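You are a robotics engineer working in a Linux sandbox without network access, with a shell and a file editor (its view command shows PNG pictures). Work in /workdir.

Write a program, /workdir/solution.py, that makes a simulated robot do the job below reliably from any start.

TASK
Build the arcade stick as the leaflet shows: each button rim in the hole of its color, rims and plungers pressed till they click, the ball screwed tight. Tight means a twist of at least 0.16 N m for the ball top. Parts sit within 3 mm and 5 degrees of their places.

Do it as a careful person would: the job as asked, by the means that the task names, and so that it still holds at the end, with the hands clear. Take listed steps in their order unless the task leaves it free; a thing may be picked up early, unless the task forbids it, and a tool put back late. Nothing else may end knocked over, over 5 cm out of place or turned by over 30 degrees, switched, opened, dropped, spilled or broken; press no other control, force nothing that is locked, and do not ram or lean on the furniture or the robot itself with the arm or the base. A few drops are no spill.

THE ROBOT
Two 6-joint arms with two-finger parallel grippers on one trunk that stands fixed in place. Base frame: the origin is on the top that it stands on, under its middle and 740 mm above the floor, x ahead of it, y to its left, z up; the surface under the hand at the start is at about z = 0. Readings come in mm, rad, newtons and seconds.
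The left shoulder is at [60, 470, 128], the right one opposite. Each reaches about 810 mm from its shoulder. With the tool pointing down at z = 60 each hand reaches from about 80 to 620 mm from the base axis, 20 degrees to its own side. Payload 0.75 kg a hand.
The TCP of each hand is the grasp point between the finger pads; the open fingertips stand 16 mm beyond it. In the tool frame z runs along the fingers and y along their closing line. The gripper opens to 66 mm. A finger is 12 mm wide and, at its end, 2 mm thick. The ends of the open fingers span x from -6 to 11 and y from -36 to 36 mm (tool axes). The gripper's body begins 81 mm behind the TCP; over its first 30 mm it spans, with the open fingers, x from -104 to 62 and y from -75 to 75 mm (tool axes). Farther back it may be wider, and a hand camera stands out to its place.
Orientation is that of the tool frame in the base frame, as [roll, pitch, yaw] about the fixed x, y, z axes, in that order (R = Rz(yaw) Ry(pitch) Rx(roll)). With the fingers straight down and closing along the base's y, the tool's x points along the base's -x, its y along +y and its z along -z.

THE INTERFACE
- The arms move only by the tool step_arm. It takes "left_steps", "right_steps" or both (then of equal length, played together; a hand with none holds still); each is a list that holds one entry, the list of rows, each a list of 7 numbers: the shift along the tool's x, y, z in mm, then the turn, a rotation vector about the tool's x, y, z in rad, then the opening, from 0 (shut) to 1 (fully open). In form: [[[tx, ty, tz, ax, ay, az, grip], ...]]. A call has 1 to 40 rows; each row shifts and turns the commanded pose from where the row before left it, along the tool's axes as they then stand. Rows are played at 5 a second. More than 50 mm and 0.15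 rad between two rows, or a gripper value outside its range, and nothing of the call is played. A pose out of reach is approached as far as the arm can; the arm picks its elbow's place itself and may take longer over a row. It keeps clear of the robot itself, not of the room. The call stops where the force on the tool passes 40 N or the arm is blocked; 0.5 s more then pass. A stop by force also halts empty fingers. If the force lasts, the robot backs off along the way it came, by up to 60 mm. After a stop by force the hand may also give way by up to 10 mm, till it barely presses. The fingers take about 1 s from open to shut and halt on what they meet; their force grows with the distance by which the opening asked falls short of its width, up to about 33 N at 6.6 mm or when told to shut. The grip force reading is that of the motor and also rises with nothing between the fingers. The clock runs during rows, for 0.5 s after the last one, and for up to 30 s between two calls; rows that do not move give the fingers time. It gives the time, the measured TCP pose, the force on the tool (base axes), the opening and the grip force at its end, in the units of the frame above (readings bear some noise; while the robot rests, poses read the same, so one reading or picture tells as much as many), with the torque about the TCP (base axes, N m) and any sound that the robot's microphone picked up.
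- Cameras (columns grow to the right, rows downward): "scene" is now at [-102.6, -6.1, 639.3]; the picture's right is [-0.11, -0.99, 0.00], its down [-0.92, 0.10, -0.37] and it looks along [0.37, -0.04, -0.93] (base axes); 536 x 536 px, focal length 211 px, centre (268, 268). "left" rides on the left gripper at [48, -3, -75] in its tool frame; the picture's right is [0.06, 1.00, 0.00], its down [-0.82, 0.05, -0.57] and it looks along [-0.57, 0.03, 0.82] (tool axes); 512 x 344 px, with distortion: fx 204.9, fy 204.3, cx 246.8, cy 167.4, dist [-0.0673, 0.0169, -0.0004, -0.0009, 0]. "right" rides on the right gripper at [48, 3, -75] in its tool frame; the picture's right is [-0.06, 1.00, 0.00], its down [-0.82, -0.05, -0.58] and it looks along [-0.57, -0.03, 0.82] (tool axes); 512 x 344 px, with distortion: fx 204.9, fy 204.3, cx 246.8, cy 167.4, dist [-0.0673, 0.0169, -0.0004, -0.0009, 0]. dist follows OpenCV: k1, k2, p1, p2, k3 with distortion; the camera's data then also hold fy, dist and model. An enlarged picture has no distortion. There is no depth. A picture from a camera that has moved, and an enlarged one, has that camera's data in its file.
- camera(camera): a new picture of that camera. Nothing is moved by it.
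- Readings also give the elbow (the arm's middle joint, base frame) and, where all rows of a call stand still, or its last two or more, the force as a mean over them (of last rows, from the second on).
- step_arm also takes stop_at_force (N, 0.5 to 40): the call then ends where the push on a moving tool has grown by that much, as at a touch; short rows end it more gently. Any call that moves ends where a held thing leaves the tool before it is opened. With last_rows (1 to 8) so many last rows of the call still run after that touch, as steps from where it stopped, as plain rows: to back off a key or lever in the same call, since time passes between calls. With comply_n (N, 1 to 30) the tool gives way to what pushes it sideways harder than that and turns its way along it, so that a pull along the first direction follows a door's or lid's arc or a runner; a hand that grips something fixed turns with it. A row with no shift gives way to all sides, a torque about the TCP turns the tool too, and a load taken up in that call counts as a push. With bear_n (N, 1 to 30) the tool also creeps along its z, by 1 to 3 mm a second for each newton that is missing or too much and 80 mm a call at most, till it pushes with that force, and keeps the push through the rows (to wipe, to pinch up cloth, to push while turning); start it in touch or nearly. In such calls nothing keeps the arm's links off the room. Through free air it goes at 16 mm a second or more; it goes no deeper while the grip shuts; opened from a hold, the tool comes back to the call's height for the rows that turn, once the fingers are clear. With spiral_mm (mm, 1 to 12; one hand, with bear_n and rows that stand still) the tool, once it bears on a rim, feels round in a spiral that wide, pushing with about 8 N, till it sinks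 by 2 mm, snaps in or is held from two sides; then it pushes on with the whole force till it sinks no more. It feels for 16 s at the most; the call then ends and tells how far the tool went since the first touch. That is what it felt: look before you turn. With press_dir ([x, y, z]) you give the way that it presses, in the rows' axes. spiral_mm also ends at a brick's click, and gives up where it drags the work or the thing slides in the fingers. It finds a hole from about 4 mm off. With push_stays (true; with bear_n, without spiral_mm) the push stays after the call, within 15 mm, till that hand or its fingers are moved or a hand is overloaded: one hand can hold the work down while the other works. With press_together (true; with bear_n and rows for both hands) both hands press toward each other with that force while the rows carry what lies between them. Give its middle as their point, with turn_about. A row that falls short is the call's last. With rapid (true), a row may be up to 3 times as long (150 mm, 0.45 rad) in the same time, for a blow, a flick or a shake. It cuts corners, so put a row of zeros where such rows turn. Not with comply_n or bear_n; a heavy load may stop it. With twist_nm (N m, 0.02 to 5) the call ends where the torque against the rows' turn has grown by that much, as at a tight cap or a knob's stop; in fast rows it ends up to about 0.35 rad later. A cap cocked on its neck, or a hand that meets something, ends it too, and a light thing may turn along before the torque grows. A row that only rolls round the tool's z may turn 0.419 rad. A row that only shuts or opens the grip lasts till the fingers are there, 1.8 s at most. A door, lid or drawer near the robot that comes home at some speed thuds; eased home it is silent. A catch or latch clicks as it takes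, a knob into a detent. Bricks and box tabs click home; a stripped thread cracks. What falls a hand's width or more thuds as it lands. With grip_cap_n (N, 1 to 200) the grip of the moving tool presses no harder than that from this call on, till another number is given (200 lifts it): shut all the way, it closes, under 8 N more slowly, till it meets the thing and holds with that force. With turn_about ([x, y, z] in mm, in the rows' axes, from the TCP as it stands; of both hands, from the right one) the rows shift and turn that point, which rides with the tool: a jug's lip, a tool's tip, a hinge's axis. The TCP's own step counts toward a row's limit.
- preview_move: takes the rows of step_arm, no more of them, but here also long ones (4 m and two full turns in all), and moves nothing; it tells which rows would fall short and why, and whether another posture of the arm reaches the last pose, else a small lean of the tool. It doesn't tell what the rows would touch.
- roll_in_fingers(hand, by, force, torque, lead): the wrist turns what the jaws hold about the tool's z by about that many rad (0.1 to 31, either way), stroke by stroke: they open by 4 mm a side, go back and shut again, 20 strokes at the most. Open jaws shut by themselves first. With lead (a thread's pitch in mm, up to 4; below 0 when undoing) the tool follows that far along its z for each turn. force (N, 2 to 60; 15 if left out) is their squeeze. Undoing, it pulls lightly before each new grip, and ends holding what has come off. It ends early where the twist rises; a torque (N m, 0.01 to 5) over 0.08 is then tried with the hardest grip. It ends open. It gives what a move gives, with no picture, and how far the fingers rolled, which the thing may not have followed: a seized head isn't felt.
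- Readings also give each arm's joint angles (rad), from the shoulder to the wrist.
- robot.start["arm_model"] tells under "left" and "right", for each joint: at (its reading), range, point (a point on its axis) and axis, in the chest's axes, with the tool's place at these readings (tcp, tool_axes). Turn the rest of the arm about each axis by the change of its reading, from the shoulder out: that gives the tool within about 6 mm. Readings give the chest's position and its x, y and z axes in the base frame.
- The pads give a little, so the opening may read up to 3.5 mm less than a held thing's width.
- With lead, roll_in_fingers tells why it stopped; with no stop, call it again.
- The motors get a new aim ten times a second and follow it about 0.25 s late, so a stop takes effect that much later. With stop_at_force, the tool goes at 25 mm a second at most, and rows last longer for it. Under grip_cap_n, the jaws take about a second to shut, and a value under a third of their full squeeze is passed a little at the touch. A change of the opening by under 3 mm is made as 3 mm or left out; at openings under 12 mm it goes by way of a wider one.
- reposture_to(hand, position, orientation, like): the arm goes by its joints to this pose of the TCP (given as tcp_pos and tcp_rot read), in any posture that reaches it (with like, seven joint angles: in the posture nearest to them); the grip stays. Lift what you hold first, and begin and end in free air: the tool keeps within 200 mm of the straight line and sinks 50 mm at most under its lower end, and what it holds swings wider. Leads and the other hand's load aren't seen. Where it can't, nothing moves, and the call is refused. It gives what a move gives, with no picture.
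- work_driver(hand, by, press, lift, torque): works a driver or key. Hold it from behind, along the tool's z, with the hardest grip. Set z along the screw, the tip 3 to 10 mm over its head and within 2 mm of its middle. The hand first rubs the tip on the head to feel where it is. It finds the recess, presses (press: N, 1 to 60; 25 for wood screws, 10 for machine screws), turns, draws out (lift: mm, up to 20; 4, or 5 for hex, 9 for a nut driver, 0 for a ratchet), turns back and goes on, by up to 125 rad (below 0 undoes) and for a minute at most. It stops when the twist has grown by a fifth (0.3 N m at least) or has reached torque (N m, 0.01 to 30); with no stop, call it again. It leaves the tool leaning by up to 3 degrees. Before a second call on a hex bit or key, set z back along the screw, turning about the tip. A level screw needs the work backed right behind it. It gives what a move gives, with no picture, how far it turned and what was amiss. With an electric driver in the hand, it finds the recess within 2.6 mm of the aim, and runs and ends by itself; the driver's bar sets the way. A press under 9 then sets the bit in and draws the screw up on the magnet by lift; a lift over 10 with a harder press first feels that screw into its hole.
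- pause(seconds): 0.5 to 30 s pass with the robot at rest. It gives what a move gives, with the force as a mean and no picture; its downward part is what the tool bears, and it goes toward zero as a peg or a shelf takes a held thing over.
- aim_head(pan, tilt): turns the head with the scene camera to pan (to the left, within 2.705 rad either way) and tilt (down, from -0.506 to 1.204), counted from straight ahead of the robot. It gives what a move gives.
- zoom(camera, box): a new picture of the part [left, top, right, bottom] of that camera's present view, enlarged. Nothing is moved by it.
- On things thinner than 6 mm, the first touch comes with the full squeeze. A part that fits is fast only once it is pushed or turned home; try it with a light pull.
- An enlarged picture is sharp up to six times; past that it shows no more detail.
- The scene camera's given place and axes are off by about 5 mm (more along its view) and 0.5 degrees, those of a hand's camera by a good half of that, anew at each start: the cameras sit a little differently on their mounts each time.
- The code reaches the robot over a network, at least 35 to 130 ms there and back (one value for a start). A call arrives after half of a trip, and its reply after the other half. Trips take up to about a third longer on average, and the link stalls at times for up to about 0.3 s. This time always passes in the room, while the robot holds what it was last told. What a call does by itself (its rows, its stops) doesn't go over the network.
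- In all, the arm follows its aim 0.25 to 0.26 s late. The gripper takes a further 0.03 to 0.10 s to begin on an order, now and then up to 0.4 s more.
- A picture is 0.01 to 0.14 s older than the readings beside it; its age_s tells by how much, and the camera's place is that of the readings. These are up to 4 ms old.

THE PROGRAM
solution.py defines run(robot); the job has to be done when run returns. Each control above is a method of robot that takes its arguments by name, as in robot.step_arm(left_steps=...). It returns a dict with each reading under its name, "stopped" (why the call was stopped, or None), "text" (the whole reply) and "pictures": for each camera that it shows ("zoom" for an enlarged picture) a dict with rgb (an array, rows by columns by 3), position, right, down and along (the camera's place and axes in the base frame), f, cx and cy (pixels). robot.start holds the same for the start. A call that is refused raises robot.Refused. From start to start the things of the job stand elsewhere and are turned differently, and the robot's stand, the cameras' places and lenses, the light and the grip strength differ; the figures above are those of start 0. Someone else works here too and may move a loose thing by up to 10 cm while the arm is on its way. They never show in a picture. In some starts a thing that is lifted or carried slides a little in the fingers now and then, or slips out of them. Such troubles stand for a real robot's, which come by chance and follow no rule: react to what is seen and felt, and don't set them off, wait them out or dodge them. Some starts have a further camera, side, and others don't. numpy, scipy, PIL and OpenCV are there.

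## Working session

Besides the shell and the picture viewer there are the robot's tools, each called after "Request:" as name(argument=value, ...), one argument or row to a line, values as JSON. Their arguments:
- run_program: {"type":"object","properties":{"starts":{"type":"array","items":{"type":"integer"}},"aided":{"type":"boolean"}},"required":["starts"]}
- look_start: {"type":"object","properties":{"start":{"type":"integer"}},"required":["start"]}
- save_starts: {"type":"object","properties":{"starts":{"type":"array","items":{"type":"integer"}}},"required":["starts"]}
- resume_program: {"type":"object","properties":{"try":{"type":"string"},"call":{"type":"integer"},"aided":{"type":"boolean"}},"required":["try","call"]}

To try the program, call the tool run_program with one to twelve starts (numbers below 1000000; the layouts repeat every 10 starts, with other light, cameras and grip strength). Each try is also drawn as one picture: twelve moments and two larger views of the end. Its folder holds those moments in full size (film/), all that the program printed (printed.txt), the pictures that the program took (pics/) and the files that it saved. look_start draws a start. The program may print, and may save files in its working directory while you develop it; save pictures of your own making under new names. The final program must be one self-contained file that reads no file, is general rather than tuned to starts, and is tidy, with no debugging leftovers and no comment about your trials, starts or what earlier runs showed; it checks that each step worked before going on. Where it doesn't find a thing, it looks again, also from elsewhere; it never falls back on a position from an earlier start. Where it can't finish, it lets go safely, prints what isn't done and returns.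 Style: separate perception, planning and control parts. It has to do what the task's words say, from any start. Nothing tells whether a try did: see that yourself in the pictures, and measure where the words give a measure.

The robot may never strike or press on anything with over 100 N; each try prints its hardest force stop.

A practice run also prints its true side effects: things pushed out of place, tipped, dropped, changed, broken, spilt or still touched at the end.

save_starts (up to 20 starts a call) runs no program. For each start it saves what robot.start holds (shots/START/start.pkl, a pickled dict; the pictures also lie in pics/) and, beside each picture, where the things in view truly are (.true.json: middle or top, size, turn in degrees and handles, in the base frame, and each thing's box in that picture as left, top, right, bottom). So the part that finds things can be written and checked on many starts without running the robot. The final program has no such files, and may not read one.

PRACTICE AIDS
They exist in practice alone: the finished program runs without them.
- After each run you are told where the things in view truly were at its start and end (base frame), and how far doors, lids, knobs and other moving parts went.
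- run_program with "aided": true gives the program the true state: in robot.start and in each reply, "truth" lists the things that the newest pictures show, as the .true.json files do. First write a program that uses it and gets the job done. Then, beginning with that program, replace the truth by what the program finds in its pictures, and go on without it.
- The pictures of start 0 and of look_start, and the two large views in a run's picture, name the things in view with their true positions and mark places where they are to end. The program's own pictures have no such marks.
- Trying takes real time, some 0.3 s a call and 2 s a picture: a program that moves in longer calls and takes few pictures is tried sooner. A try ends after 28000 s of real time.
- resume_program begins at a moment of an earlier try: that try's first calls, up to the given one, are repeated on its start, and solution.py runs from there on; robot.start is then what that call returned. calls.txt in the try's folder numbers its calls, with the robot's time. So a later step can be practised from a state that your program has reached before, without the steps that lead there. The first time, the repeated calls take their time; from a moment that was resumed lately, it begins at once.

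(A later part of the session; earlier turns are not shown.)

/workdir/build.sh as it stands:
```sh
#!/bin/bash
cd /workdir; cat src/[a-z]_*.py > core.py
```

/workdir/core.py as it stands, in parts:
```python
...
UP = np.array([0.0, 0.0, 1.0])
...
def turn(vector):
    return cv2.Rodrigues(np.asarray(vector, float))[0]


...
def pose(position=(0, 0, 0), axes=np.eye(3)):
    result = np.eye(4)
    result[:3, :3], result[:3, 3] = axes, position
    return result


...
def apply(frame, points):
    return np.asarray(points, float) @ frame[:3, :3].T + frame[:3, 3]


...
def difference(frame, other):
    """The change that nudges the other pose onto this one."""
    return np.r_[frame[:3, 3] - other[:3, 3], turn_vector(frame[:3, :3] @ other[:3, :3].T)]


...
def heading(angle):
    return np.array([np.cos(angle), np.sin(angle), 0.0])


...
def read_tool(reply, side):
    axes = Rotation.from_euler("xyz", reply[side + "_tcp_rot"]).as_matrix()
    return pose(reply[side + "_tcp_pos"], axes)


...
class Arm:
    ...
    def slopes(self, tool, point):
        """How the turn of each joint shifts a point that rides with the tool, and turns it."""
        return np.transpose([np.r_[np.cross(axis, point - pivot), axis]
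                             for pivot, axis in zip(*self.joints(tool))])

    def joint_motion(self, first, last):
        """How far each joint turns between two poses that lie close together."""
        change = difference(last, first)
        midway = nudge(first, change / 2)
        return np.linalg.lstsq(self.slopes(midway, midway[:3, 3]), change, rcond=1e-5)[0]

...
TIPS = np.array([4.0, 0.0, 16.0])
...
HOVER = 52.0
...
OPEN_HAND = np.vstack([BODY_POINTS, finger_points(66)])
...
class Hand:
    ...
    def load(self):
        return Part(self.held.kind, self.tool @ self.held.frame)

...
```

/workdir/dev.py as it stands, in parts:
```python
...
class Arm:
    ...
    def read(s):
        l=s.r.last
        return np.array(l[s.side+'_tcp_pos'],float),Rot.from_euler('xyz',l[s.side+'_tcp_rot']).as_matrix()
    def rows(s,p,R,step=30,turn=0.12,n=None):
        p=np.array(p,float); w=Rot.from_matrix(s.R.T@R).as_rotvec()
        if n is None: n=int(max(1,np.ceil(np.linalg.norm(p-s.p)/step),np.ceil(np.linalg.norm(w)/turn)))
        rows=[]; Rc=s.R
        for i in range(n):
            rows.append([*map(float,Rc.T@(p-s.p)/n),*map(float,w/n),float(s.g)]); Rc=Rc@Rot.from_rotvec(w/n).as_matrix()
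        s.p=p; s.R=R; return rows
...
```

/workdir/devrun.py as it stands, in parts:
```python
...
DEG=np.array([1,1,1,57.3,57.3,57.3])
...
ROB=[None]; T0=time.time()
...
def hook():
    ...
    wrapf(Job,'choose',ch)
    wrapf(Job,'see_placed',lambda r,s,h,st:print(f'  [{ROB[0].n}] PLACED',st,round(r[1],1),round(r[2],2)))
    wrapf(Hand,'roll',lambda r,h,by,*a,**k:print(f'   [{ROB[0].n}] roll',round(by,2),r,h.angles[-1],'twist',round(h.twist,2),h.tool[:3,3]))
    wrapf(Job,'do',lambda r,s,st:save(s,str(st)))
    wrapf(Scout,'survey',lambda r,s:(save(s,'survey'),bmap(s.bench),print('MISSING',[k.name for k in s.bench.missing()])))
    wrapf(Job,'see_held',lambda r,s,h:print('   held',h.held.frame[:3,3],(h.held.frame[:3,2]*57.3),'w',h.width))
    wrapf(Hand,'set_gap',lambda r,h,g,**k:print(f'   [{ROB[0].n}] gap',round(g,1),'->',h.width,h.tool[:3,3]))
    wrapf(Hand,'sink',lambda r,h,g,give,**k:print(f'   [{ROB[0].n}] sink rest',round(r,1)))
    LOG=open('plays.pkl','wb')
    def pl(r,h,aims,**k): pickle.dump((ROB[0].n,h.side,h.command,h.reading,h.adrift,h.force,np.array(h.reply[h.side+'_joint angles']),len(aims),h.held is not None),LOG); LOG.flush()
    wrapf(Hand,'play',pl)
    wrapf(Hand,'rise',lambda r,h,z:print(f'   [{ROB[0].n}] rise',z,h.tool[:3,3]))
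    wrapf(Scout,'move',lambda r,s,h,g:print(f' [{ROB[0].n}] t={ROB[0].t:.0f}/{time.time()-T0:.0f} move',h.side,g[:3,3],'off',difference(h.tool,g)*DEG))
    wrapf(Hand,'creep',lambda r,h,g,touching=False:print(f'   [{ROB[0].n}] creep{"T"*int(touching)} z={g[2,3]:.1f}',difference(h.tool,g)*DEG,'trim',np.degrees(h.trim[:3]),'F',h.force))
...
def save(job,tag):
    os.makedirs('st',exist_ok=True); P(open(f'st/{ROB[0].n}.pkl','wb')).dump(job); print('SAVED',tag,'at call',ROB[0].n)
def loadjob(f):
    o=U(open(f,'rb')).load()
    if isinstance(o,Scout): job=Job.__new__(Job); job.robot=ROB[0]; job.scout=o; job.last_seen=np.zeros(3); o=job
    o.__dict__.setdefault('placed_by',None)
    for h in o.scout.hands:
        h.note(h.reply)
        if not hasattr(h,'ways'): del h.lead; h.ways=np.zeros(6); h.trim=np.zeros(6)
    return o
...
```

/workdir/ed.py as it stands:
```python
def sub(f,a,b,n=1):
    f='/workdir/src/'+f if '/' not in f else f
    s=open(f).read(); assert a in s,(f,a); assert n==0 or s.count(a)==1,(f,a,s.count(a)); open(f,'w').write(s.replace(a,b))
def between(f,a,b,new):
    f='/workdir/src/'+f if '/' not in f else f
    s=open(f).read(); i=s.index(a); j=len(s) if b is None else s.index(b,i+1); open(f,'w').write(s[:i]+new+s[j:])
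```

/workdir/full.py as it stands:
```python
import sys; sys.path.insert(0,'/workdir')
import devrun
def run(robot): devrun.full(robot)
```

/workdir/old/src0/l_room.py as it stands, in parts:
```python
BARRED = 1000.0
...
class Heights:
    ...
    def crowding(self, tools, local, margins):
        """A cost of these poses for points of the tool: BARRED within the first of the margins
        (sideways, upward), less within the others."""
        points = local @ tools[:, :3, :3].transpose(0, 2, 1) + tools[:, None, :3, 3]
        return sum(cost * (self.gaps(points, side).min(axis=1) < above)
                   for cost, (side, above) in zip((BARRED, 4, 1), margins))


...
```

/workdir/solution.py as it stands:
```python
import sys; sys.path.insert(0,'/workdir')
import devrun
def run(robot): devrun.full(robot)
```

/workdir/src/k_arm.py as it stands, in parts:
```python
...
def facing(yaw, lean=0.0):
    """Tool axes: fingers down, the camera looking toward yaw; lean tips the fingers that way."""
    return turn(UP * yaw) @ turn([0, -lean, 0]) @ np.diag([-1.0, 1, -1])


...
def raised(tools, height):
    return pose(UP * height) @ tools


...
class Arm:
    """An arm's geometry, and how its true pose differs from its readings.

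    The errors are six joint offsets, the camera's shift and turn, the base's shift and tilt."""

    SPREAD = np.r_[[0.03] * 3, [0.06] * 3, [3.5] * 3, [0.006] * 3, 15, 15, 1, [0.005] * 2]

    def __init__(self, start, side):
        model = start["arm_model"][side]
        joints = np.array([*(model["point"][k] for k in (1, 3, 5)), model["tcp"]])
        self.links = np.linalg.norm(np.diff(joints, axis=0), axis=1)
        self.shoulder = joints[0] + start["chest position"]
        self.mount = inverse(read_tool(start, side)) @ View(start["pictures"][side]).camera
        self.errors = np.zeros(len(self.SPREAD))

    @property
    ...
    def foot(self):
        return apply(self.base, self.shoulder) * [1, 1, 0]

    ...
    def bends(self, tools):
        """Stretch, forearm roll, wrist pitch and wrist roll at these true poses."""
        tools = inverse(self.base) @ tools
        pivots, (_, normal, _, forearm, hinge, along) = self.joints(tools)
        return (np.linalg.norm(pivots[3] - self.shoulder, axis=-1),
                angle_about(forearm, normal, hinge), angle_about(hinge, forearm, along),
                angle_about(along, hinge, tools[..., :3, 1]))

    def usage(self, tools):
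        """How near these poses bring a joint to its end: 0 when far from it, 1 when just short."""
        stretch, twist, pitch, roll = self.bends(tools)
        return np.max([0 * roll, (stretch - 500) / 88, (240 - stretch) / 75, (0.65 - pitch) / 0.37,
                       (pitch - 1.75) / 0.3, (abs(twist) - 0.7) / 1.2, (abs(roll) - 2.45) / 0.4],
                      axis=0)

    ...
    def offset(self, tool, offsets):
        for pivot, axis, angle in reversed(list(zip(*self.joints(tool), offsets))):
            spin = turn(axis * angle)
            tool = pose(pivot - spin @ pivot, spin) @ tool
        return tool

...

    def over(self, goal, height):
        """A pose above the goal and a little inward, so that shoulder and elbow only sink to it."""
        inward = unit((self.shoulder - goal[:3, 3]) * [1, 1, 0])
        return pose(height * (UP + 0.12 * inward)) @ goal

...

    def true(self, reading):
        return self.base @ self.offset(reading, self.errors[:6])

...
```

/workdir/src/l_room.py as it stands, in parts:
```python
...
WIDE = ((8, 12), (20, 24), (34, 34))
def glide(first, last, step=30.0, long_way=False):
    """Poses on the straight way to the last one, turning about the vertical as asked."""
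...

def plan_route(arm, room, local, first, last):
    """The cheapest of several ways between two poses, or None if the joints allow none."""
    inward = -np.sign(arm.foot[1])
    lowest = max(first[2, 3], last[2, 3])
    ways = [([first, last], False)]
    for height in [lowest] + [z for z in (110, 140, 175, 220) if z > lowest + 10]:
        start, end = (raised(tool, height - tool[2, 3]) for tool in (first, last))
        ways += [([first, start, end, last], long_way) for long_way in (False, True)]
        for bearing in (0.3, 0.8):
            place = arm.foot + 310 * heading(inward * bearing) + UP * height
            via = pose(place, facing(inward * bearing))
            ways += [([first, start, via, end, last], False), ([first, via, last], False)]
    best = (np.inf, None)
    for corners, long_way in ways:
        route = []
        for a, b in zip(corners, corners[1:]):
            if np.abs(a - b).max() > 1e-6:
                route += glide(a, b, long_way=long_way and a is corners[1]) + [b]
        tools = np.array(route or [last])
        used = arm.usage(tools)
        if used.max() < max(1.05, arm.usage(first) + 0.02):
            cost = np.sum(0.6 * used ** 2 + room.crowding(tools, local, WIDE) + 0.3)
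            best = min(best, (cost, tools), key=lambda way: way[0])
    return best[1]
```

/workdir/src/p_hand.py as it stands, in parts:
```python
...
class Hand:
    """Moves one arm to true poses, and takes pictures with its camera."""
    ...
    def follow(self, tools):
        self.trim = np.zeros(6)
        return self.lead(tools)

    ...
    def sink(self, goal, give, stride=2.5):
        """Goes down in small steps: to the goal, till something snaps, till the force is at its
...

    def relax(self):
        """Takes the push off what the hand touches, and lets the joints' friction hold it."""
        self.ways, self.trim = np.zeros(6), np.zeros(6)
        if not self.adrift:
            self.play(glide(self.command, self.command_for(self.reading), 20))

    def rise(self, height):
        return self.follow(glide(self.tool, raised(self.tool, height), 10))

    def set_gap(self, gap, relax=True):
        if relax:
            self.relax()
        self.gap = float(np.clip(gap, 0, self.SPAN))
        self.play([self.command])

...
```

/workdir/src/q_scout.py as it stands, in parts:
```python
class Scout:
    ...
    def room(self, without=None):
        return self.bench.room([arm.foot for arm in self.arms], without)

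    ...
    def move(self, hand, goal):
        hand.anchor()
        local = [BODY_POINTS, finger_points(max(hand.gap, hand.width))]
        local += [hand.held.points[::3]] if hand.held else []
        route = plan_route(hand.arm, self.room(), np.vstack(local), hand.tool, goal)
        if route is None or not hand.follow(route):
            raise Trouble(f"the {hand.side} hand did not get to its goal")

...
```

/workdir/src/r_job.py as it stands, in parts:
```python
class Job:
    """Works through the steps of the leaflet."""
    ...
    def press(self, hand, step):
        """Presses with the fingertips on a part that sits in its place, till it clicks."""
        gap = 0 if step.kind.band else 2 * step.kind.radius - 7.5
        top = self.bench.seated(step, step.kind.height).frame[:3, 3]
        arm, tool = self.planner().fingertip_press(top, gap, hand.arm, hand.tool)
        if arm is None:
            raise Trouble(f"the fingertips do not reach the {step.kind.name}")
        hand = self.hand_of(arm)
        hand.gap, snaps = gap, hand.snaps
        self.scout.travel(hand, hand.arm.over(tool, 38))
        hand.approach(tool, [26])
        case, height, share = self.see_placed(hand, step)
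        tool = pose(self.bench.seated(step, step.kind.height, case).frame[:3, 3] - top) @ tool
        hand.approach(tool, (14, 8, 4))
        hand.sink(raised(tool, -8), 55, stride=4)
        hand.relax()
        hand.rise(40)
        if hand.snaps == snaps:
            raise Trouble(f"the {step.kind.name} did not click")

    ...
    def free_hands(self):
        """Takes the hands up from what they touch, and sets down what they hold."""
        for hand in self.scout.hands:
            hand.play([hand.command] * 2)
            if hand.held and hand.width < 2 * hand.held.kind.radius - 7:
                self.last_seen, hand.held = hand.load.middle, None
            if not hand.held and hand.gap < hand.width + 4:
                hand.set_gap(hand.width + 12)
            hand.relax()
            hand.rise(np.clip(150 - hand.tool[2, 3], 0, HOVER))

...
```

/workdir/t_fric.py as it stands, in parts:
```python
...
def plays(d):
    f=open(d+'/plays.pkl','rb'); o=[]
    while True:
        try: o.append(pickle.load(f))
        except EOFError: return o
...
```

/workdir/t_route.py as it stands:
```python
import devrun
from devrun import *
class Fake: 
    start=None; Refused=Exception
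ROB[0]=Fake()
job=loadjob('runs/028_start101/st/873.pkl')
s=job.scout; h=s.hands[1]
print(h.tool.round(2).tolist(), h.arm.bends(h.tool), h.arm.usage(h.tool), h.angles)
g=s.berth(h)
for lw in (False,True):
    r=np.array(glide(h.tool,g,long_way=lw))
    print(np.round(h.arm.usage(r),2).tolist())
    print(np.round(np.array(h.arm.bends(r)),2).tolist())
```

```bash
cd /workdir && cat > t_k.py <<'EOF'
from devrun import *
import sys
class Fake: start=None; Refused=Exception
ROB[0]=Fake()
np.set_printoptions(precision=2)
for d,st in (('028_start101','873'),('028_start102','201')):
  job=loadjob(f'runs/{d}/st/{st}.pkl'); arms={h.side:h.arm for h in job.scout.hands}
  L=[];f=open(f'runs/{d}/plays.pkl','rb')
  while True:
    try:L.append(pickle.load(f))
    except EOFError:break
  for side in arms:
    arm=arms[side]; A=[];B=[]
    for a,b in zip(L,L[1:]):
        if a[1]!=side or b[1]!=side or a[4] or b[4] or np.linalg.norm(a[3][:3,3]-b[3][:3,3])>15: continue
        def row(x):
            J=arm.slopes(x[3],x[3][:3,3]); J[:3]/=1000
            return np.linalg.inv(J.T)[:3]*arm.joint_motion(x[3],x[2])
        A.append(row(b)-row(a)); B.append(b[5]-a[5])
    A=np.concatenate(A);B=np.concatenate(B)
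    k=np.linalg.lstsq(A[:,:5],-B,rcond=None)[0]
    print(d,side,len(B),k,np.std(A[:,:5]@k+B),np.std(B))
EOF
python3 t_k.py
```

```text
028_start101 left 939 [ 29.19  95.   131.48 -91.05  66.27] 3.4272369075935085 4.967086449117767
028_start101 right 1014 [ 20.93  84.15 116.    -3.86 -33.55] 4.827319788009315 7.042561361584896
028_start102 left 300 [  76.09   67.88   71.77   36.27 -243.93] 4.259935067025597 4.8677939790239915
028_start102 right 285 [107.78 116.1  164.   -13.08  93.5 ] 2.442179514229375 3.7161114450570127
```

```bash
cd /workdir && cat > t_k2.py <<'EOF'
from devrun import *
import dev,sys
np.set_printoptions(precision=2)
for d in ('010_start0','011_start0','006_start0'):
  L=dev.load('runs/'+d); st=L[0]['r']
  S=pickle.load(open('shots/0/start.pkl','rb'))
  for side in ('left','right'):
    arm=Arm(S,side); X=[];Y=[]; cmd=read_tool(st,side); last=None
    for e in L[1:]:
        r=e['r']; rows=e['kw'].get(side+'_steps')
        if e['name'] in('zoom','camera'): continue
        if e['name']!='step_arm' or r['stopped'] or len(e['kw'])>1:
            if side+'_tcp_pos' in r and (rows or e['kw'].get('hand')==side): cmd=read_tool(r,side); last=None
            continue
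        if not rows: continue
        for w in rows[0]: cmd=cmd@pose(w[:3],turn(w[3:6]))
        rd=read_tool(r,side); J=arm.slopes(rd,rd[:3,3]); J[:3]/=1000
        now=(rd,arm.joint_motion(rd,cmd),-J.T@np.r_[r[side+'_ft_force'],r[side+'_ft_torque']])
        if last and np.linalg.norm(rd[:3,3]-last[0][:3,3])<30: X.append(now[1]-last[1]);Y.append(now[2]-last[2])
        last=now
    X=np.array(X);Y=np.array(Y)
    if len(X)>5:
        k=(X*Y).sum(0)/(X*X).sum(0)
        print(d,side,len(X),'K',k,'corr',np.array([np.corrcoef(X[:,j],Y[:,j])[0,1] for j in range(6)]),'sdY',Y.std(0))
EOF
python3 t_k2.py
```

```text
010_start0 left 40 K [262.48 -42.63 205.32   6.07 -82.31   3.89] corr [ 0.39 -0.16  0.59  0.05 -0.23  0.17] sdY [0.45 1.23 1.77 0.13 1.09 0.04]
010_start0 right 47 K [ 51.02 112.91 150.73   9.99  35.94   5.03] corr [0.17 0.37 0.4  0.11 0.26 0.38] sdY [0.38 0.97 1.28 0.15 0.63 0.03]
011_start0 left 10 K [ 66.49  43.42  71.64 -27.36  -4.26  10.51] corr [ 0.36  0.59  0.39 -0.87  0.07  0.56] sdY [0.4  0.27 0.25 0.13 0.12 0.04]
011_start0 right 30 K [-61.92   2.64 -36.54 -16.28   5.38  -0.97] corr [-0.29 -0.02 -0.14 -0.35  0.15 -0.07] sdY [0.46 0.45 0.76 0.21 0.32 0.04]
```

```bash
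cd /workdir && cat > t_k3.py <<'EOF'
from devrun import *
import sys,re
class Fake: start=None; Refused=Exception
ROB[0]=Fake()
np.set_printoptions(precision=2,floatmode='fixed',sign=' ')
d,st='028_start101','873'
job=loadjob(f'runs/{d}/st/{st}.pkl'); arms={h.side:h.arm for h in job.scout.hands}
L={};f=open(f'runs/{d}/plays.pkl','rb')
while True:
    try:x=pickle.load(f); L[x[0]]=x
    except EOFError:break
snaps=[int(m) for m in re.findall(r'\[(\d+)\] step_arm:  heard: snap',open(f'runs/{d}/out.txt').read())]
for n in snaps:
    k=n
    while k-1 in L and L[k][5][2]>7.5: k-=1
    arm=arms[L[n][1]]
    print('--',n,L[n][1], 'lean',np.degrees(np.arccos(-L[n][3][2,2])).round())
    for m in range(k,n+1):
        x=L[m]; J=arm.slopes(x[3],apply(x[3],TIPS)); 
        lag=np.degrees(arm.joint_motion(x[3],x[2]))
        if m==k: lag0=lag; q0=x[3]; print('   lever',-J[2]/1000)
        print(m,'dlag',lag-lag0,'dq',np.degrees(arm.joint_motion(q0,x[3]))[:5],'F',x[5])
EOF
python3 t_k3.py | head -120
```

```text
-- 174 left lean 25.0
   lever [ 0.00  0.56  0.36  0.05  0.07  0.00]
168 dlag [ 0.00  0.00  0.00  0.00  0.00  0.00] dq [ 0.00  0.00  0.00  0.00  0.00] F [ 0.10 -2.50  5.70]
169 dlag [-0.02  0.01  0.08  0.37 -0.19 -0.20] dq [ 0.01  0.32  0.08 -0.51 -0.21] F [ 1.30 -4.80  8.50]
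170 dlag [ 0.01  0.25  0.30  0.67 -0.52 -0.19] dq [-0.01  0.31  0.18 -0.35 -0.43] F [ 0.50 -0.50 11.70]
171 dlag [-0.02  0.42  0.45  0.85 -0.73 -0.44] dq [ 0.01  0.30  0.22 -0.47 -0.54] F [ 0.80 -1.30 15.00]
172 dlag [-0.02  0.66  0.77  0.74 -0.97 -0.24] dq [ 0.03  0.33  0.24 -0.49 -0.83] F [ 1.00 -0.20 19.70]
173 dlag [-0.00  1.01  0.86  0.79 -0.92 -0.27] dq [ 0.04  0.24  0.49 -0.71 -1.34] F [  0.60   1.60  22.30]
174 dlag [-0.01  1.39  0.69  0.91 -0.67 -0.36] dq [ 0.06  0.10  1.02 -0.92 -2.03] F [  0.40   1.50  23.70]
-- 219 left lean 25.0
   lever [ 0.00  0.55  0.35  0.05  0.06  0.00]
212 dlag [ 0.00  0.00  0.00  0.00  0.00  0.00] dq [ 0.00  0.00  0.00  0.00  0.00] F [-0.20  0.30  3.40]
213 dlag [-0.02  0.39  0.00 -0.13 -0.23  0.46] dq [ 0.02  0.08  0.05 -0.01 -0.23] F [-1.20  4.90  7.60]
214 dlag [-0.03  0.68  0.01 -0.01 -0.27  0.61] dq [ 0.03  0.08  0.09 -0.13 -0.44] F [-1.40  6.10 10.40]
215 dlag [ 0.03  0.94  0.26 -0.17 -0.25  0.89] dq [-0.01  0.13  0.12 -0.13 -0.95] F [  0.10   2.10  13.70]
216 dlag [-0.04  1.30  0.28  0.10 -0.27  0.72] dq [ 0.02  0.03  0.45 -0.41 -1.41] F [  2.20   0.20  21.30]
217 dlag [-0.02  1.65  0.41  0.11 -0.38  0.65] dq [ 0.03 -0.14  0.87 -0.66 -2.01] F [  0.70   1.60  23.80]
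218 dlag [-0.05  1.93  0.73  0.13 -0.75  0.45] dq [ 0.06 -0.30  1.22 -0.88 -2.48] F [  0.70   2.70  26.70]
219 dlag [-0.04  2.35  0.59  0.20 -0.62  0.40] dq [ 0.00 -0.57  1.98 -0.94 -3.43] F [  1.10   3.30  30.30]
-- 260 left lean 8.0
   lever [ 0.00  0.50  0.31 -0.01  0.03  0.00]
257 dlag [ 0.00  0.00  0.00  0.00  0.00  0.00] dq [ 0.00  0.00  0.00  0.00  0.00] F [-1.90  4.60  7.20]
258 dlag [ 0.05  0.28  0.07 -0.21 -0.19 -0.05] dq [-0.03  0.05 -0.06  0.07  0.06] F [-1.90  6.30 11.40]
259 dlag [ 0.05  0.63  0.21 -0.24 -0.47 -0.17] dq [-0.05  0.02  0.05  0.14 -0.13] F [ 0.50 -1.50 21.20]
260 dlag [-0.03  0.81  0.56 -0.02 -1.03 -0.43] dq [-0.00  0.10  0.08 -0.04 -0.19] F [-1.70  4.00 19.90]
-- 303 left lean 10.0
   lever [ 0.00  0.49  0.31  0.03  0.02  0.00]
297 dlag [ 0.00  0.00  0.00  0.00  0.00  0.00] dq [ 0.00  0.00  0.00  0.00  0.00] F [ 1.10 -2.20  6.00]
298 dlag [-0.05  0.13  0.11  0.02 -0.14 -0.05] dq [ 0.05  0.25  0.04 -0.13 -0.34] F [ 1.40 -3.10 12.10]
299 dlag [-0.24  0.51  0.07  0.37 -0.18 -0.51] dq [ 0.25  0.26  0.09 -0.64 -0.42] F [-2.40  7.80  9.40]
300 dlag [-0.15  0.79  0.09  0.08 -0.22 -0.12] dq [ 0.25  0.26  0.10 -0.64 -0.44] F [-1.60  7.80 13.10]
301 dlag [-0.18  1.04  0.44  0.10 -0.75 -0.35] dq [ 0.27  0.32  0.06 -0.72 -0.44] F [  1.80   1.50  21.10]
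302 dlag [-0.24  1.36  0.68  0.13 -1.14 -0.43] dq [ 0.34  0.31  0.10 -0.85 -0.50] F [-1.20  7.80 24.40]
303 dlag [-0.27  1.69  0.77  0.12 -1.50 -0.25] dq [ 0.42  0.28  0.35 -1.04 -0.68] F [-0.10  6.80 31.50]
-- 347 left lean 2.0
   lever [ 0.00  0.48  0.29  0.00  0.01  0.00]
342 dlag [ 0.00  0.00  0.00  0.00  0.00  0.00] dq [ 0.00  0.00  0.00  0.00  0.00] F [ 1.20 -2.40  6.10]
343 dlag [ 0.01  0.16  0.22 -0.33 -0.42 -0.20] dq [-0.01  0.15  0.08 -0.16 -0.20] F [ 3.00 -2.40 10.90]
344 dlag [ 0.01  0.46  0.31 -0.43 -0.58 -0.13] dq [-0.02  0.03  0.31 -0.15 -0.55] F [ 5.60 -6.40 17.30]
345 dlag [-0.04  0.87  0.41 -0.38 -0.81 -0.22] dq [ 0.02 -0.11  0.56 -0.21 -0.91] F [ 3.30 -4.20 22.30]
346 dlag [-0.02  1.47  0.20 -0.49 -0.69 -0.19] dq [ 0.03 -0.44  1.14 -0.21 -1.61] F [ 3.60 -3.60 24.80]
347 dlag [-0.07  1.60  0.70 -0.50 -1.43 -0.28] dq [ 0.08 -0.51  1.41 -0.26 -1.96] F [ 2.10 -1.20 27.40]
-- 388 left lean 1.0
   lever [ 0.00  0.45  0.28  0.00  0.00  0.00]
385 dlag [ 0.00  0.00  0.00  0.00  0.00  0.00] dq [ 0.00  0.00  0.00  0.00  0.00] F [-0.30  1.10  4.60]
386 dlag [-0.05  0.24  0.24 -0.02 -0.52  0.14] dq [ 0.06  0.13  0.09 -0.17 -0.25] F [ 0.30 -1.40 12.60]
387 dlag [-0.03  0.48  0.43 -0.19 -0.89  0.41] dq [ 0.07  0.09  0.16 -0.19 -0.42] F [  0.70   2.70  16.90]
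388 dlag [-0.05  0.82  0.54 -0.26 -1.34  0.48] dq [ 0.09  0.05  0.40 -0.19 -0.61] F [  1.50   1.40  23.30]
-- 429 left lean 1.0
   lever [ 0.00  0.44  0.28  0.00  0.00  0.00]
426 dlag [ 0.00  0.00  0.00  0.00  0.00  0.00] dq [ 0.00  0.00  0.00  0.00  0.00] F [ 1.20 -1.80  5.30]
427 dlag [-0.09  0.19  0.22  0.45 -0.23  0.16] dq [ 0.09  0.22 -0.03  0.01 -0.39] F [-0.80  0.00 10.60]
428 dlag [-0.02  0.46  0.36  0.31 -0.45  0.50] dq [ 0.06  0.17  0.08  0.09 -0.55] F [ 1.40 -4.30 18.40]
429 dlag [-0.01  0.72  0.57  0.41 -0.83  0.59] dq [ 0.03  0.21  0.22  0.04 -0.77] F [-1.50 -1.20 22.00]
-- 470 left lean 1.0
   lever [ 0.00  0.43  0.28  0.00  0.00  0.00]
466 dlag [ 0.00  0.00  0.00  0.00  0.00  0.00] dq [ 0.00  0.00  0.00  0.00  0.00] F [-0.40 -2.00  5.30]
467 dlag [ 0.02  0.26  0.11  0.32 -0.20 -0.08] dq [-0.02  0.17  0.07  0.10 -0.41] F [-0.10 -1.50 13.80]
468 dlag [ 0.12  0.55  0.28  0.23 -0.54  0.14] dq [-0.09  0.18  0.07  0.28 -0.42] F [-0.70 -2.30 15.40]
469 dlag [ 0.11  0.87  0.60  0.31 -1.06  0.10] dq [-0.05  0.18  0.10  0.18 -0.52] F [-1.80 -0.50 22.20]
470 dlag [ 0.27  1.32  0.50  0.19 -1.15  0.31] dq [-0.19  0.04  0.54  0.32 -1.03] F [-2.30  0.00 27.70]
-- 511 right lean 2.0
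   lever [-0.00  0.43  0.28 -0.00  0.00 -0.00]
508 dlag [ 0.00  0.00  0.00  0.00  0.00  0.00] dq [ 0.00  0.00  0.00  0.00  0.00] F [ 0.40  1.70  5.30]
509 dlag [-0.03  0.09  0.17 -0.03 -0.19 -0.01] dq [ 0.03  0.23  0.19 -0.08 -0.52] F [  1.00   3.50  10.70]
510 dlag [ 0.02  0.49  0.22 -0.21 -0.26 -0.00] dq [-0.00  0.05  0.51 -0.02 -1.02] F [  0.30   4.10  19.10]
511 dlag [-0.08  0.74  0.14 -0.07 -0.17 -0.11] dq [ 0.09  0.07  0.69 -0.22 -1.25] F [-0.50  3.60 18.60]
-- 554 right lean 2.0
   lever [-0.00  0.46  0.29 -0.00  0.00 -0.00]
549 dlag [ 0.00  0.00  0.00  0.00  0.00  0.00] dq [ 0.00  0.00  0.00  0.00  0.00] F [ 0.20  2.50  5.30]
550 dlag [-0.11  0.06  0.14  0.31 -0.28 -0.11] dq [ 0.11  0.36 -0.01 -0.48 -0.29] F [-0.70 -1.70  9.70]
551 dlag [-0.07  0.37  0.35  0.22 -0.69  0.10] dq [ 0.12  0.37 -0.02 -0.49 -0.37] F [-1.40 -2.20 15.00]
552 dlag [-0.08  0.57  0.49  0.20 -0.97  0.21] dq [ 0.14  0.38 -0.03 -0.50 -0.38] F [ 0.10 -1.30 18.60]
553 dlag [-0.07  1.02  0.58  0.14 -1.23  0.29] dq [ 0.14  0.22  0.25 -0.47 -0.74] F [-1.00 -1.20 24.70]
554 dlag [-0.16  1.49  0.46  0.22 -1.15  0.23] dq [ 0.22  0.03  0.71 -0.57 -1.41] F [-2.50 -4.20 26.40]
-- 595 right lean 10.0
   lever [-0.00  0.49  0.31  0.02  0.02 -0.00]
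589 dlag [ 0.00  0.00  0.00  0.00  0.00  0.00] dq [ 0.00  0.00  0.00  0.00  0.00] F [ 0.10 -0.30  4.40]
590 dlag [-0.11  0.21  0.05  0.28  0.09 -0.54] dq [ 0.10  0.14  0.18 -0.43 -0.70] F [  0.60   4.70  13.90]
591 dlag [-0.18  0.47  0.23  0.38 -0.17 -0.22] dq [ 0.21  0.14  0.18 -0.70 -0.65] F [-1.90 -7.60  9.60]
592 dlag [-0.25  0.64  0.41  0.46 -0.38 -0.32] dq [ 0.33  0.20  0.10 -0.94 -0.55] F [-1.30 -3.40 14.80]
593 dlag [-0.24  0.95  0.67  0.34 -0.76  0.04] dq [ 0.40  0.15  0.21 -1.10 -0.71] F [-2.60  2.20 22.10]
594 dlag [-0.21  1.21  1.02  0.17 -1.26 -0.28] dq [ 0.42  0.16  0.22 -1.12 -0.73] F [-2.90 -3.50 20.70]
595 dlag [-0.23  1.47  1.17  0.18 -1.50 -0.28] dq [ 0.46  0.17  0.44 -1.24 -1.02] F [-3.40 -1.00 29.20]
-- 634 right lean 9.0
   lever [-0.00  0.52  0.32 -0.02  0.03 -0.00]
632 dlag [ 0.00  0.00  0.00  0.00  0.00  0.00] dq [ 0.00  0.00  0.00  0.00  0.00] F [-3.60 -8.40  3.50]
633 dlag [-0.02  0.21  0.24  0.28 -0.28 -0.32] dq [ 0.02  0.05  0.00  0.11 -0.33] F [  0.90   1.10  13.30]
634 dlag [ 0.05  0.46  0.13  0.28 -0.11 -0.35] dq [-0.01 -0.01  0.30  0.15 -0.81] F [  0.60   0.10  14.30]
-- 677 right lean 26.0
   lever [-0.00  0.56  0.37 -0.01  0.08 -0.00]
670 dlag [ 0.00  0.00  0.00  0.00  0.00  0.00] dq [ 0.00  0.00  0.00  0.00  0.00] F [-0.70  0.30  5.10]
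671 dlag [ 0.06  0.20  0.00 -0.37 -0.21  0.37] dq [-0.06  0.19  0.09  0.48 -0.11] F [ 0.20  2.30  8.70]
672 dlag [-0.08  0.46  0.09 -0.16 -0.30  0.05] dq [ 0.05  0.23  0.14 -0.05 -0.36] F [-0.60 -0.10 12.40]
673 dlag [-0.02  0.75 -0.03 -0.44 -0.16  0.37] dq [ 0.03  0.16  0.34  0.09 -0.67] F [  2.30   2.40  17.20]
674 dlag [-0.04  1.15  0.03 -0.34 -0.34  0.16] dq [ 0.04  0.03  0.66  0.09 -1.08] F [ 0.00 -0.80 20.40]
675 dlag [-0.06  1.43  0.31 -0.24 -0.53  0.12] dq [ 0.06 -0.07  0.93  0.03 -1.73] F [-1.40 -0.70 20.90]
676 dlag [-0.02  1.64  0.65 -0.35 -0.74  0.32] dq [ 0.04 -0.10  1.15  0.14 -2.31] F [-1.50 -2.20 24.20]
677 dlag [-0.05  2.09  0.48 -0.30 -0.43  0.15] dq [ 0.06 -0.35  1.85  0.21 -3.28] F [-0.90 -1.40 26.70]
-- 720 right lean 18.0
   lever [-0.00  0.53  0.33 -0.04  0.04  0.00]
714 dlag [ 0.00  0.00  0.00  0.00  0.00  0.00] dq [ 0.00  0.00  0.00  0.00  0.00] F [-1.50 -5.30  3.80]
715 dlag [ 0.01  0.26  0.48 -0.51 -0.34  0.04] dq [-0.00  0.06 -0.04  0.02 -0.67] F [-0.60  2.00  9.20]
716 dlag [ 0.02  0.41  0.47 -0.72 -0.01  0.23] dq [-0.01  0.00  0.25  0.05 -1.25] F [  1.90   6.10  16.80]
717 dlag [ 0.05  0.68  0.79 -0.74 -0.39  0.10] dq [-0.05 -0.04  0.35  0.15 -1.38] F [  1.70   3.90  19.00]
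718 dlag [-0.01  1.22  0.59 -0.60 -0.09 -0.06] dq [-0.02 -0.34  0.94  0.14 -2.13] F [  0.20   3.30  20.80]
719 dlag [-0.00  1.57  0.79 -0.59 -0.31  0.33] dq [-0.01 -0.62  1.46  0.17 -2.80] F [  0.40   2.10  24.50]
720 dlag [-0.02  1.80  1.10 -0.49 -0.78  0.25] dq [ 0.03 -0.80  1.94  0.16 -3.31] F [  0.40   0.20  26.50]
-- 788 right lean 26.0
   lever [-0.00  0.56  0.37 -0.02  0.08 -0.00]
782 dlag [ 0.00  0.00  0.00  0.00  0.00  0.00] dq [ 0.00  0.00  0.00  0.00  0.00] F [-0.40 -5.30  4.00]
783 dlag [ 0.04  0.36  0.23 -0.05 -0.22 -0.41] dq [-0.04  0.04  0.04  0.13 -0.48] F [ 1.30  1.70  9.90]
784 dlag [ 0.07  0.60  0.13 -0.14  0.02 -0.23] dq [-0.08  0.02  0.21  0.30 -0.76] F [-1.60 -5.90 10.80]
785 dlag [ 0.06  0.94  0.38  0.03 -0.27 -0.63] dq [-0.10 -0.05  0.29  0.33 -0.95] F [-0.20 -1.40 12.80]
786 dlag [ 0.05  1.19  0.65  0.09 -0.51 -0.69] dq [-0.11 -0.06  0.45  0.44 -1.30] F [-0.70 -1.30 18.30]
787 dlag [ 0.04  1.53  0.79  0.19 -0.62 -0.64] dq [-0.10 -0.19  0.76  0.48 -1.79] F [ 1.60 -2.20 22.70]
788 dlag [ 0.03  1.79  0.94  0.21 -0.63 -0.42] dq [-0.09 -0.29  1.22  0.57 -2.55] F [ 0.80 -2.00 25.30]
-- 836 right lean 33.0
   lever [-0.00  0.60  0.38 -0.07  0.07  0.00]
829 dlag [ 0.00  0.00  0.00  0.00  0.00  0.00] dq [ 0.00  0.00  0.00  0.00  0.00] F [ -5.60 -10.40   2.00]
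```

```bash
cd /workdir && for d in runs/028_start10*; do stat -c '%n %w %y' $d/solution.py $d/out.txt $d/plays.pkl $d/film.png; done; for d in runs/012_*; do stat -c '%n %w %y' $d/out.txt; done; du -sh runs; df -h . | tail -1; head -30 runs/028_start102/out.txt | cut -c1-160
```

```text
runs/028_start101/solution.py 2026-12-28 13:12:48.441395199 +0000 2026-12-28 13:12:48.446587269 +0000
runs/028_start101/out.txt 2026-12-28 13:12:49.133395224 +0000 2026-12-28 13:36:27.285447057 +0000
runs/028_start101/plays.pkl 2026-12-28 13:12:49.133395224 +0000 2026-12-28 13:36:27.177447053 +0000
runs/028_start101/film.png 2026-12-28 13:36:59.373448229 +0000 1970-01-01 00:00:00.000000000 +0000
runs/028_start102/solution.py 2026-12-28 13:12:50.865395288 +0000 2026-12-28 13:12:50.870547335 +0000
runs/028_start102/out.txt 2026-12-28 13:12:51.469395310 +0000 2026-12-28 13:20:42.385412521 +0000
runs/028_start102/plays.pkl 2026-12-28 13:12:51.469395310 +0000 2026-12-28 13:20:42.366841001 +0000
runs/028_start102/film.png 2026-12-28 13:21:04.001413311 +0000 1970-01-01 00:00:00.000000000 +0000
runs/012_start20/out.txt 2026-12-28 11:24:29.837157680 +0000 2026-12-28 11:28:06.469530394 +0000
runs/012_start21/out.txt 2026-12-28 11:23:43.925145773 +0000 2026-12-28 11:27:51.047481543 +0000
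runs/012_start22/out.txt 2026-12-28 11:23:42.549155952 +0000 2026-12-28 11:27:53.678210526 +0000
runs/012_start23/out.txt 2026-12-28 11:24:29.017157650 +0000 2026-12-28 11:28:11.211940201 +0000
runs/012_start24/out.txt 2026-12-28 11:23:43.057155970 +0000 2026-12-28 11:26:16.005161561 +0000
runs/012_start25/out.txt 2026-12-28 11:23:42.313155943 +0000 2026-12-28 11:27:41.155853373 +0000
runs/012_start27/out.txt 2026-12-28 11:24:31.913157756 +0000 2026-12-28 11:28:18.345166032 +0000
runs/012_start28/out.txt 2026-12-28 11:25:06.237159011 +0000 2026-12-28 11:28:37.523522383 +0000
runs/012_start29/out.txt 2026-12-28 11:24:25.529157523 +0000 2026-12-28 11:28:17.503057426 +0000
runs/012_start6/out.txt 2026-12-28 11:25:08.384387569 +0000 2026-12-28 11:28:45.201636845 +0000
1.3G	runs
/dev/vda        252G  2.8G   79G   4% /
  [1] camera:  taken
 [3] t=4/5 move right [ 350.1 -470.   200. ] off [-1.1 -1.2 -4.4  0.2  0.2  0. ]
 [5] t=10/10 move left [259.9  58.7 146.8] off [ 0.6 -0.3 -0.5 -0.2 -0.1 -0.3]
 [8] t=18/17 move left [342.3 511.7 200. ] off [ 0.9 -0.1 -0.9  0.4  0.   0. ]
  [9] camera:  taken
 [10] t=22/22 move left [270.    2.5 146.8] off [-0.4  2.2 -3.   0.2  0.2 -0.3]
 [13] t=25/26 move left [306.2  10.6 214.4] off [ 0.7  2.5 -3.2  0.3  0.3 -0. ]
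 [16] t=34/33 move left [234.8 -52.  155.5] off [-0.2  2.6 -1.2  0.3  0.1  0. ]
 [19] t=38/37 move left [214.   44.9 190.1] off [ 1.2 -0.1  0.5  0.1 -0.   0.1]
 [22] t=41/41 move left [270.   59.9 190.1] off [ 0.5  1.1 -2.8  0.3  0.2  0. ]
 [25] t=45/45 move left [287.6 -21.5 155.5] off [-1.2  2.4 -2.3  0.7  0.3 -0. ]
 [28] t=51/51 move left [231.5 -13.5 146.8] off [ 0.6  0.3  0.3 -0.2 -0.1  0.1]
  cal [0.12, 0.11, 0.12, 0.14, 0.08, 0.16, 0.11] [ 1.  -0.3  0.1 -1.1  0.2 -1.1] [-0.8 -0.5  6.8] [-15.2  -2.5   0.2] [0.19, 0.13]
 [31] t=54/55 move left [248.9 -30.9 227.3] off [ 0.5 -1.  -3.4  0.4  0.   0.2]
  cal [0.1, 0.13, 0.11, 0.13, 0.08, 0.22, 0.08, 0.08] [ 1.  -0.2  0.  -1.   0.2 -1.1] [-0.8 -0.5  6.9] [-15.6  -2.6   0.3] [0.11, 0.12]
 [34] t=64/65 move left [334.5 467.4 200. ] off [-0.1 -0.4  0.5 -0.2  0.   0.1]
 [35] t=73/72 move right [290.1 -40.4 228.3] off [-1.3  0.6  0.4 -0.2 -0.2 -0.1]
 [38] t=76/76 move right [231.5 -90.5 146.8] off [-0.9  0.5 -3.5 -0.2  0.3 -0.1]
 [41] t=84/82 move right [ 299.  -160.1  190.1] off [ 1.3  0.2 -2.1 -0.4 -0.1  0.1]
 [44] t=87/86 move right [ 254.5 -109.7  143.6] off [ 3.4  0.9 -2.1 -0.4  0.3  0.2]
 [47] t=91/91 move right [268.5 -54.7 161.3] off [ 1.1  0.2  0.  -0.1 -0.1  0.1]
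 [50] t=94/95 move right [227.8 -94.2 143.6] off [ 2.3  0.8 -2.9 -0.3  0.4 -0.1]
 [53] t=100/101 move right [252.4 -21.5 155.5] off [ 0.6 -0.9 -0.4  0.1  0.3  0.5]
  cal [0.08, 0.1, 0.08, 0.09, 0.11, 0.09, 0.09] [ 1.3  0.4 -0.6 -1.6  1.8 -4.5] [-1.4  1.7  2.3] [-1.5 -1.8 -0.5] [-0.04, -0.07]
 [56] t=105/106 move right [ 251.3 -121.9  214.4] off [ 0.4 -0.  -3.2 -0.4  0.4  0.3]
  cal [0.08, 0.1, 0.07, 0.09, 0.11, 0.09, 0.09, 0.08] [ 1.3  0.4 -0.6 -1.6  1.8 -4.5] [-1.4  1.7  2.4] [-1.6 -1.7 -0.5] [-0.05, -0.07]
 [59] t=112/113 move right [ 348.5 -471.7  200. ] off [-0.7  0.8 -1.3 -0.2  0.3  0. ]
  [60] camera:  taken
 [61] t=116/118 move right [ 320.  -332.7  182.4] off [ 0.1  0.3 -1.  -0.1  0.2  0.2]
  [65] identify orange -> red rim 0.48 [ 352.  -360.6   17.9] [ 0.  0. -1.]
```

```bash
cd /workdir && python3 - <<'EOF'
from ed import *
between('l_room.py','def plan_route',None,'''def leg(arm, first, last):
    """The straight way to a pose, turning that way round which spares the wrist its end."""
    def leap(tools):
        return np.abs(np.diff(arm.bends(np.array([first, *tools]))[3])).max()

    short = glide(first, last)
    return short if leap(short) < np.pi else glide(first, last, long_way=True)


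def plan_route(arm, room, local, first, last):
    """The cheapest of several ways between two poses."""
    inward = -np.sign(arm.foot[1])
    lowest = max(first[2, 3], last[2, 3])
    ways = [[first, last]]
    for height in [lowest] + [z for z in (110, 140, 175, 220) if z > lowest + 10]:
        vias = [pose(arm.foot + 310 * heading(bearing) + UP * height, facing(bearing))
                for bearing in (0.3 * inward, 0.8 * inward)]
        ways += [[first, via, last] for via in vias]
        for slant in (0.1, 0.9):
            start, end = (arm.over(tool, height - tool[2, 3], slant) for tool in (first, last))
            ways += [[first, start, *via, end, last] for via in ([], vias[:1], vias[1:])]
    routes = [np.array([tool for a, b in zip(way, way[1:]) if np.abs(a - b).max() > 1e-6
                        for tool in leg(arm, a, b) + [b]] or [last]) for way in ways]

    def cost(tools):
        used = arm.usage(tools)
        excess = max(used.max() - max(1.05, arm.usage(first) + 0.02), 0)
        return np.sum(0.6 * used ** 2 + room.crowding(tools, local, WIDE) + 0.3) + BARRED * excess

    return min(routes, key=cost)
''')
sub('k_arm.py','''    def over(self, goal, height):''','''    def over(self, goal, height, slant=0.12):''')
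sub('k_arm.py','(UP + 0.12 * inward)','(UP + slant * inward)')
sub('q_scout.py','''        if route is None or not hand.follow(route):''','''        if not hand.follow(route):''')
sub('k_arm.py','''    def true(self, reading):''','''    def pressing(self, command, point, force):
        """The command, led on so far that a point of the tool presses down with this force more."""
        levers = -self.slopes(command, apply(command, point))[2]
        return self.offset(command, force * levers / self.STIFFNESS)

    def true(self, reading):''')
sub('k_arm.py','''15, 15, 1, [0.005] * 2]
''','''15, 15, 1, [0.005] * 2]
    STIFFNESS = 1000 * np.array([500, 500, 500, 120, 120, 120])   # N mm for each rad
''')
sub('p_hand.py','''    def relax(self):''','''    def push(self):
        """Presses ever harder on what the fingertips touch, till it snaps or the force is high."""
        start, snaps = self.command, self.snaps
        for force in range(10, 70, 5):
            self.play([self.arm.pressing(start, TIPS, force)])
            if self.snaps > snaps or self.adrift or np.linalg.norm(self.force) > 37:
                break

    def relax(self):''')
sub('r_job.py','''        hand.sink(raised(tool, -8), 55, stride=4)
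''','''        hand.sink(raised(tool, -8), 2.5, stride=3)
        hand.push()
''')
sub('r_job.py','''            if not hand.held and hand.gap < hand.width + 4:
                hand.set_gap(hand.width + 12)
            hand.relax()
            hand.rise(np.clip(150 - hand.tool[2, 3], 0, HOVER))''','''            if not hand.held and hand.gap < hand.width - 2:
                hand.set_gap(hand.width + 12)
            if hand.tool[2, 3] < 135:
                hand.relax()
                hand.rise(min(150 - hand.tool[2, 3], HOVER))''')
s=open('devrun.py').read()
s=s.replace("""    LOG=open(""","""    fh=Job.free_hands
    def free_hands(s): save(s,'trouble'); fh(s)
    Job.free_hands=free_hands
    pu=Hand.push
    def push(h):
        pl0=h.play; r0=h.reading
        def play(a,**k):
            r=pl0(a,**k); print(f'   [{ROB[0].n}] push',difference(h.reading,r0)*DEG,'F',h.force); return r
        h.play=play
        try: pu(h)
        finally: del h.play
    Hand.push=push
    LOG=open(""")
open('devrun.py','w').write(s)
EOF
./build.sh && cp full.py solution.py && python3 t_route.py >/dev/null && cat >> t_route.py <<'EOF'
import time
t=time.time(); r=plan_route(h.arm,s.room(),OPEN_HAND,h.tool,g); print(time.time()-t,len(r),h.arm.usage(r).max())
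EOF
python3 t_route.py | tail -1
```

```text
0.15392637252807617 41 0.6955229122587891
```

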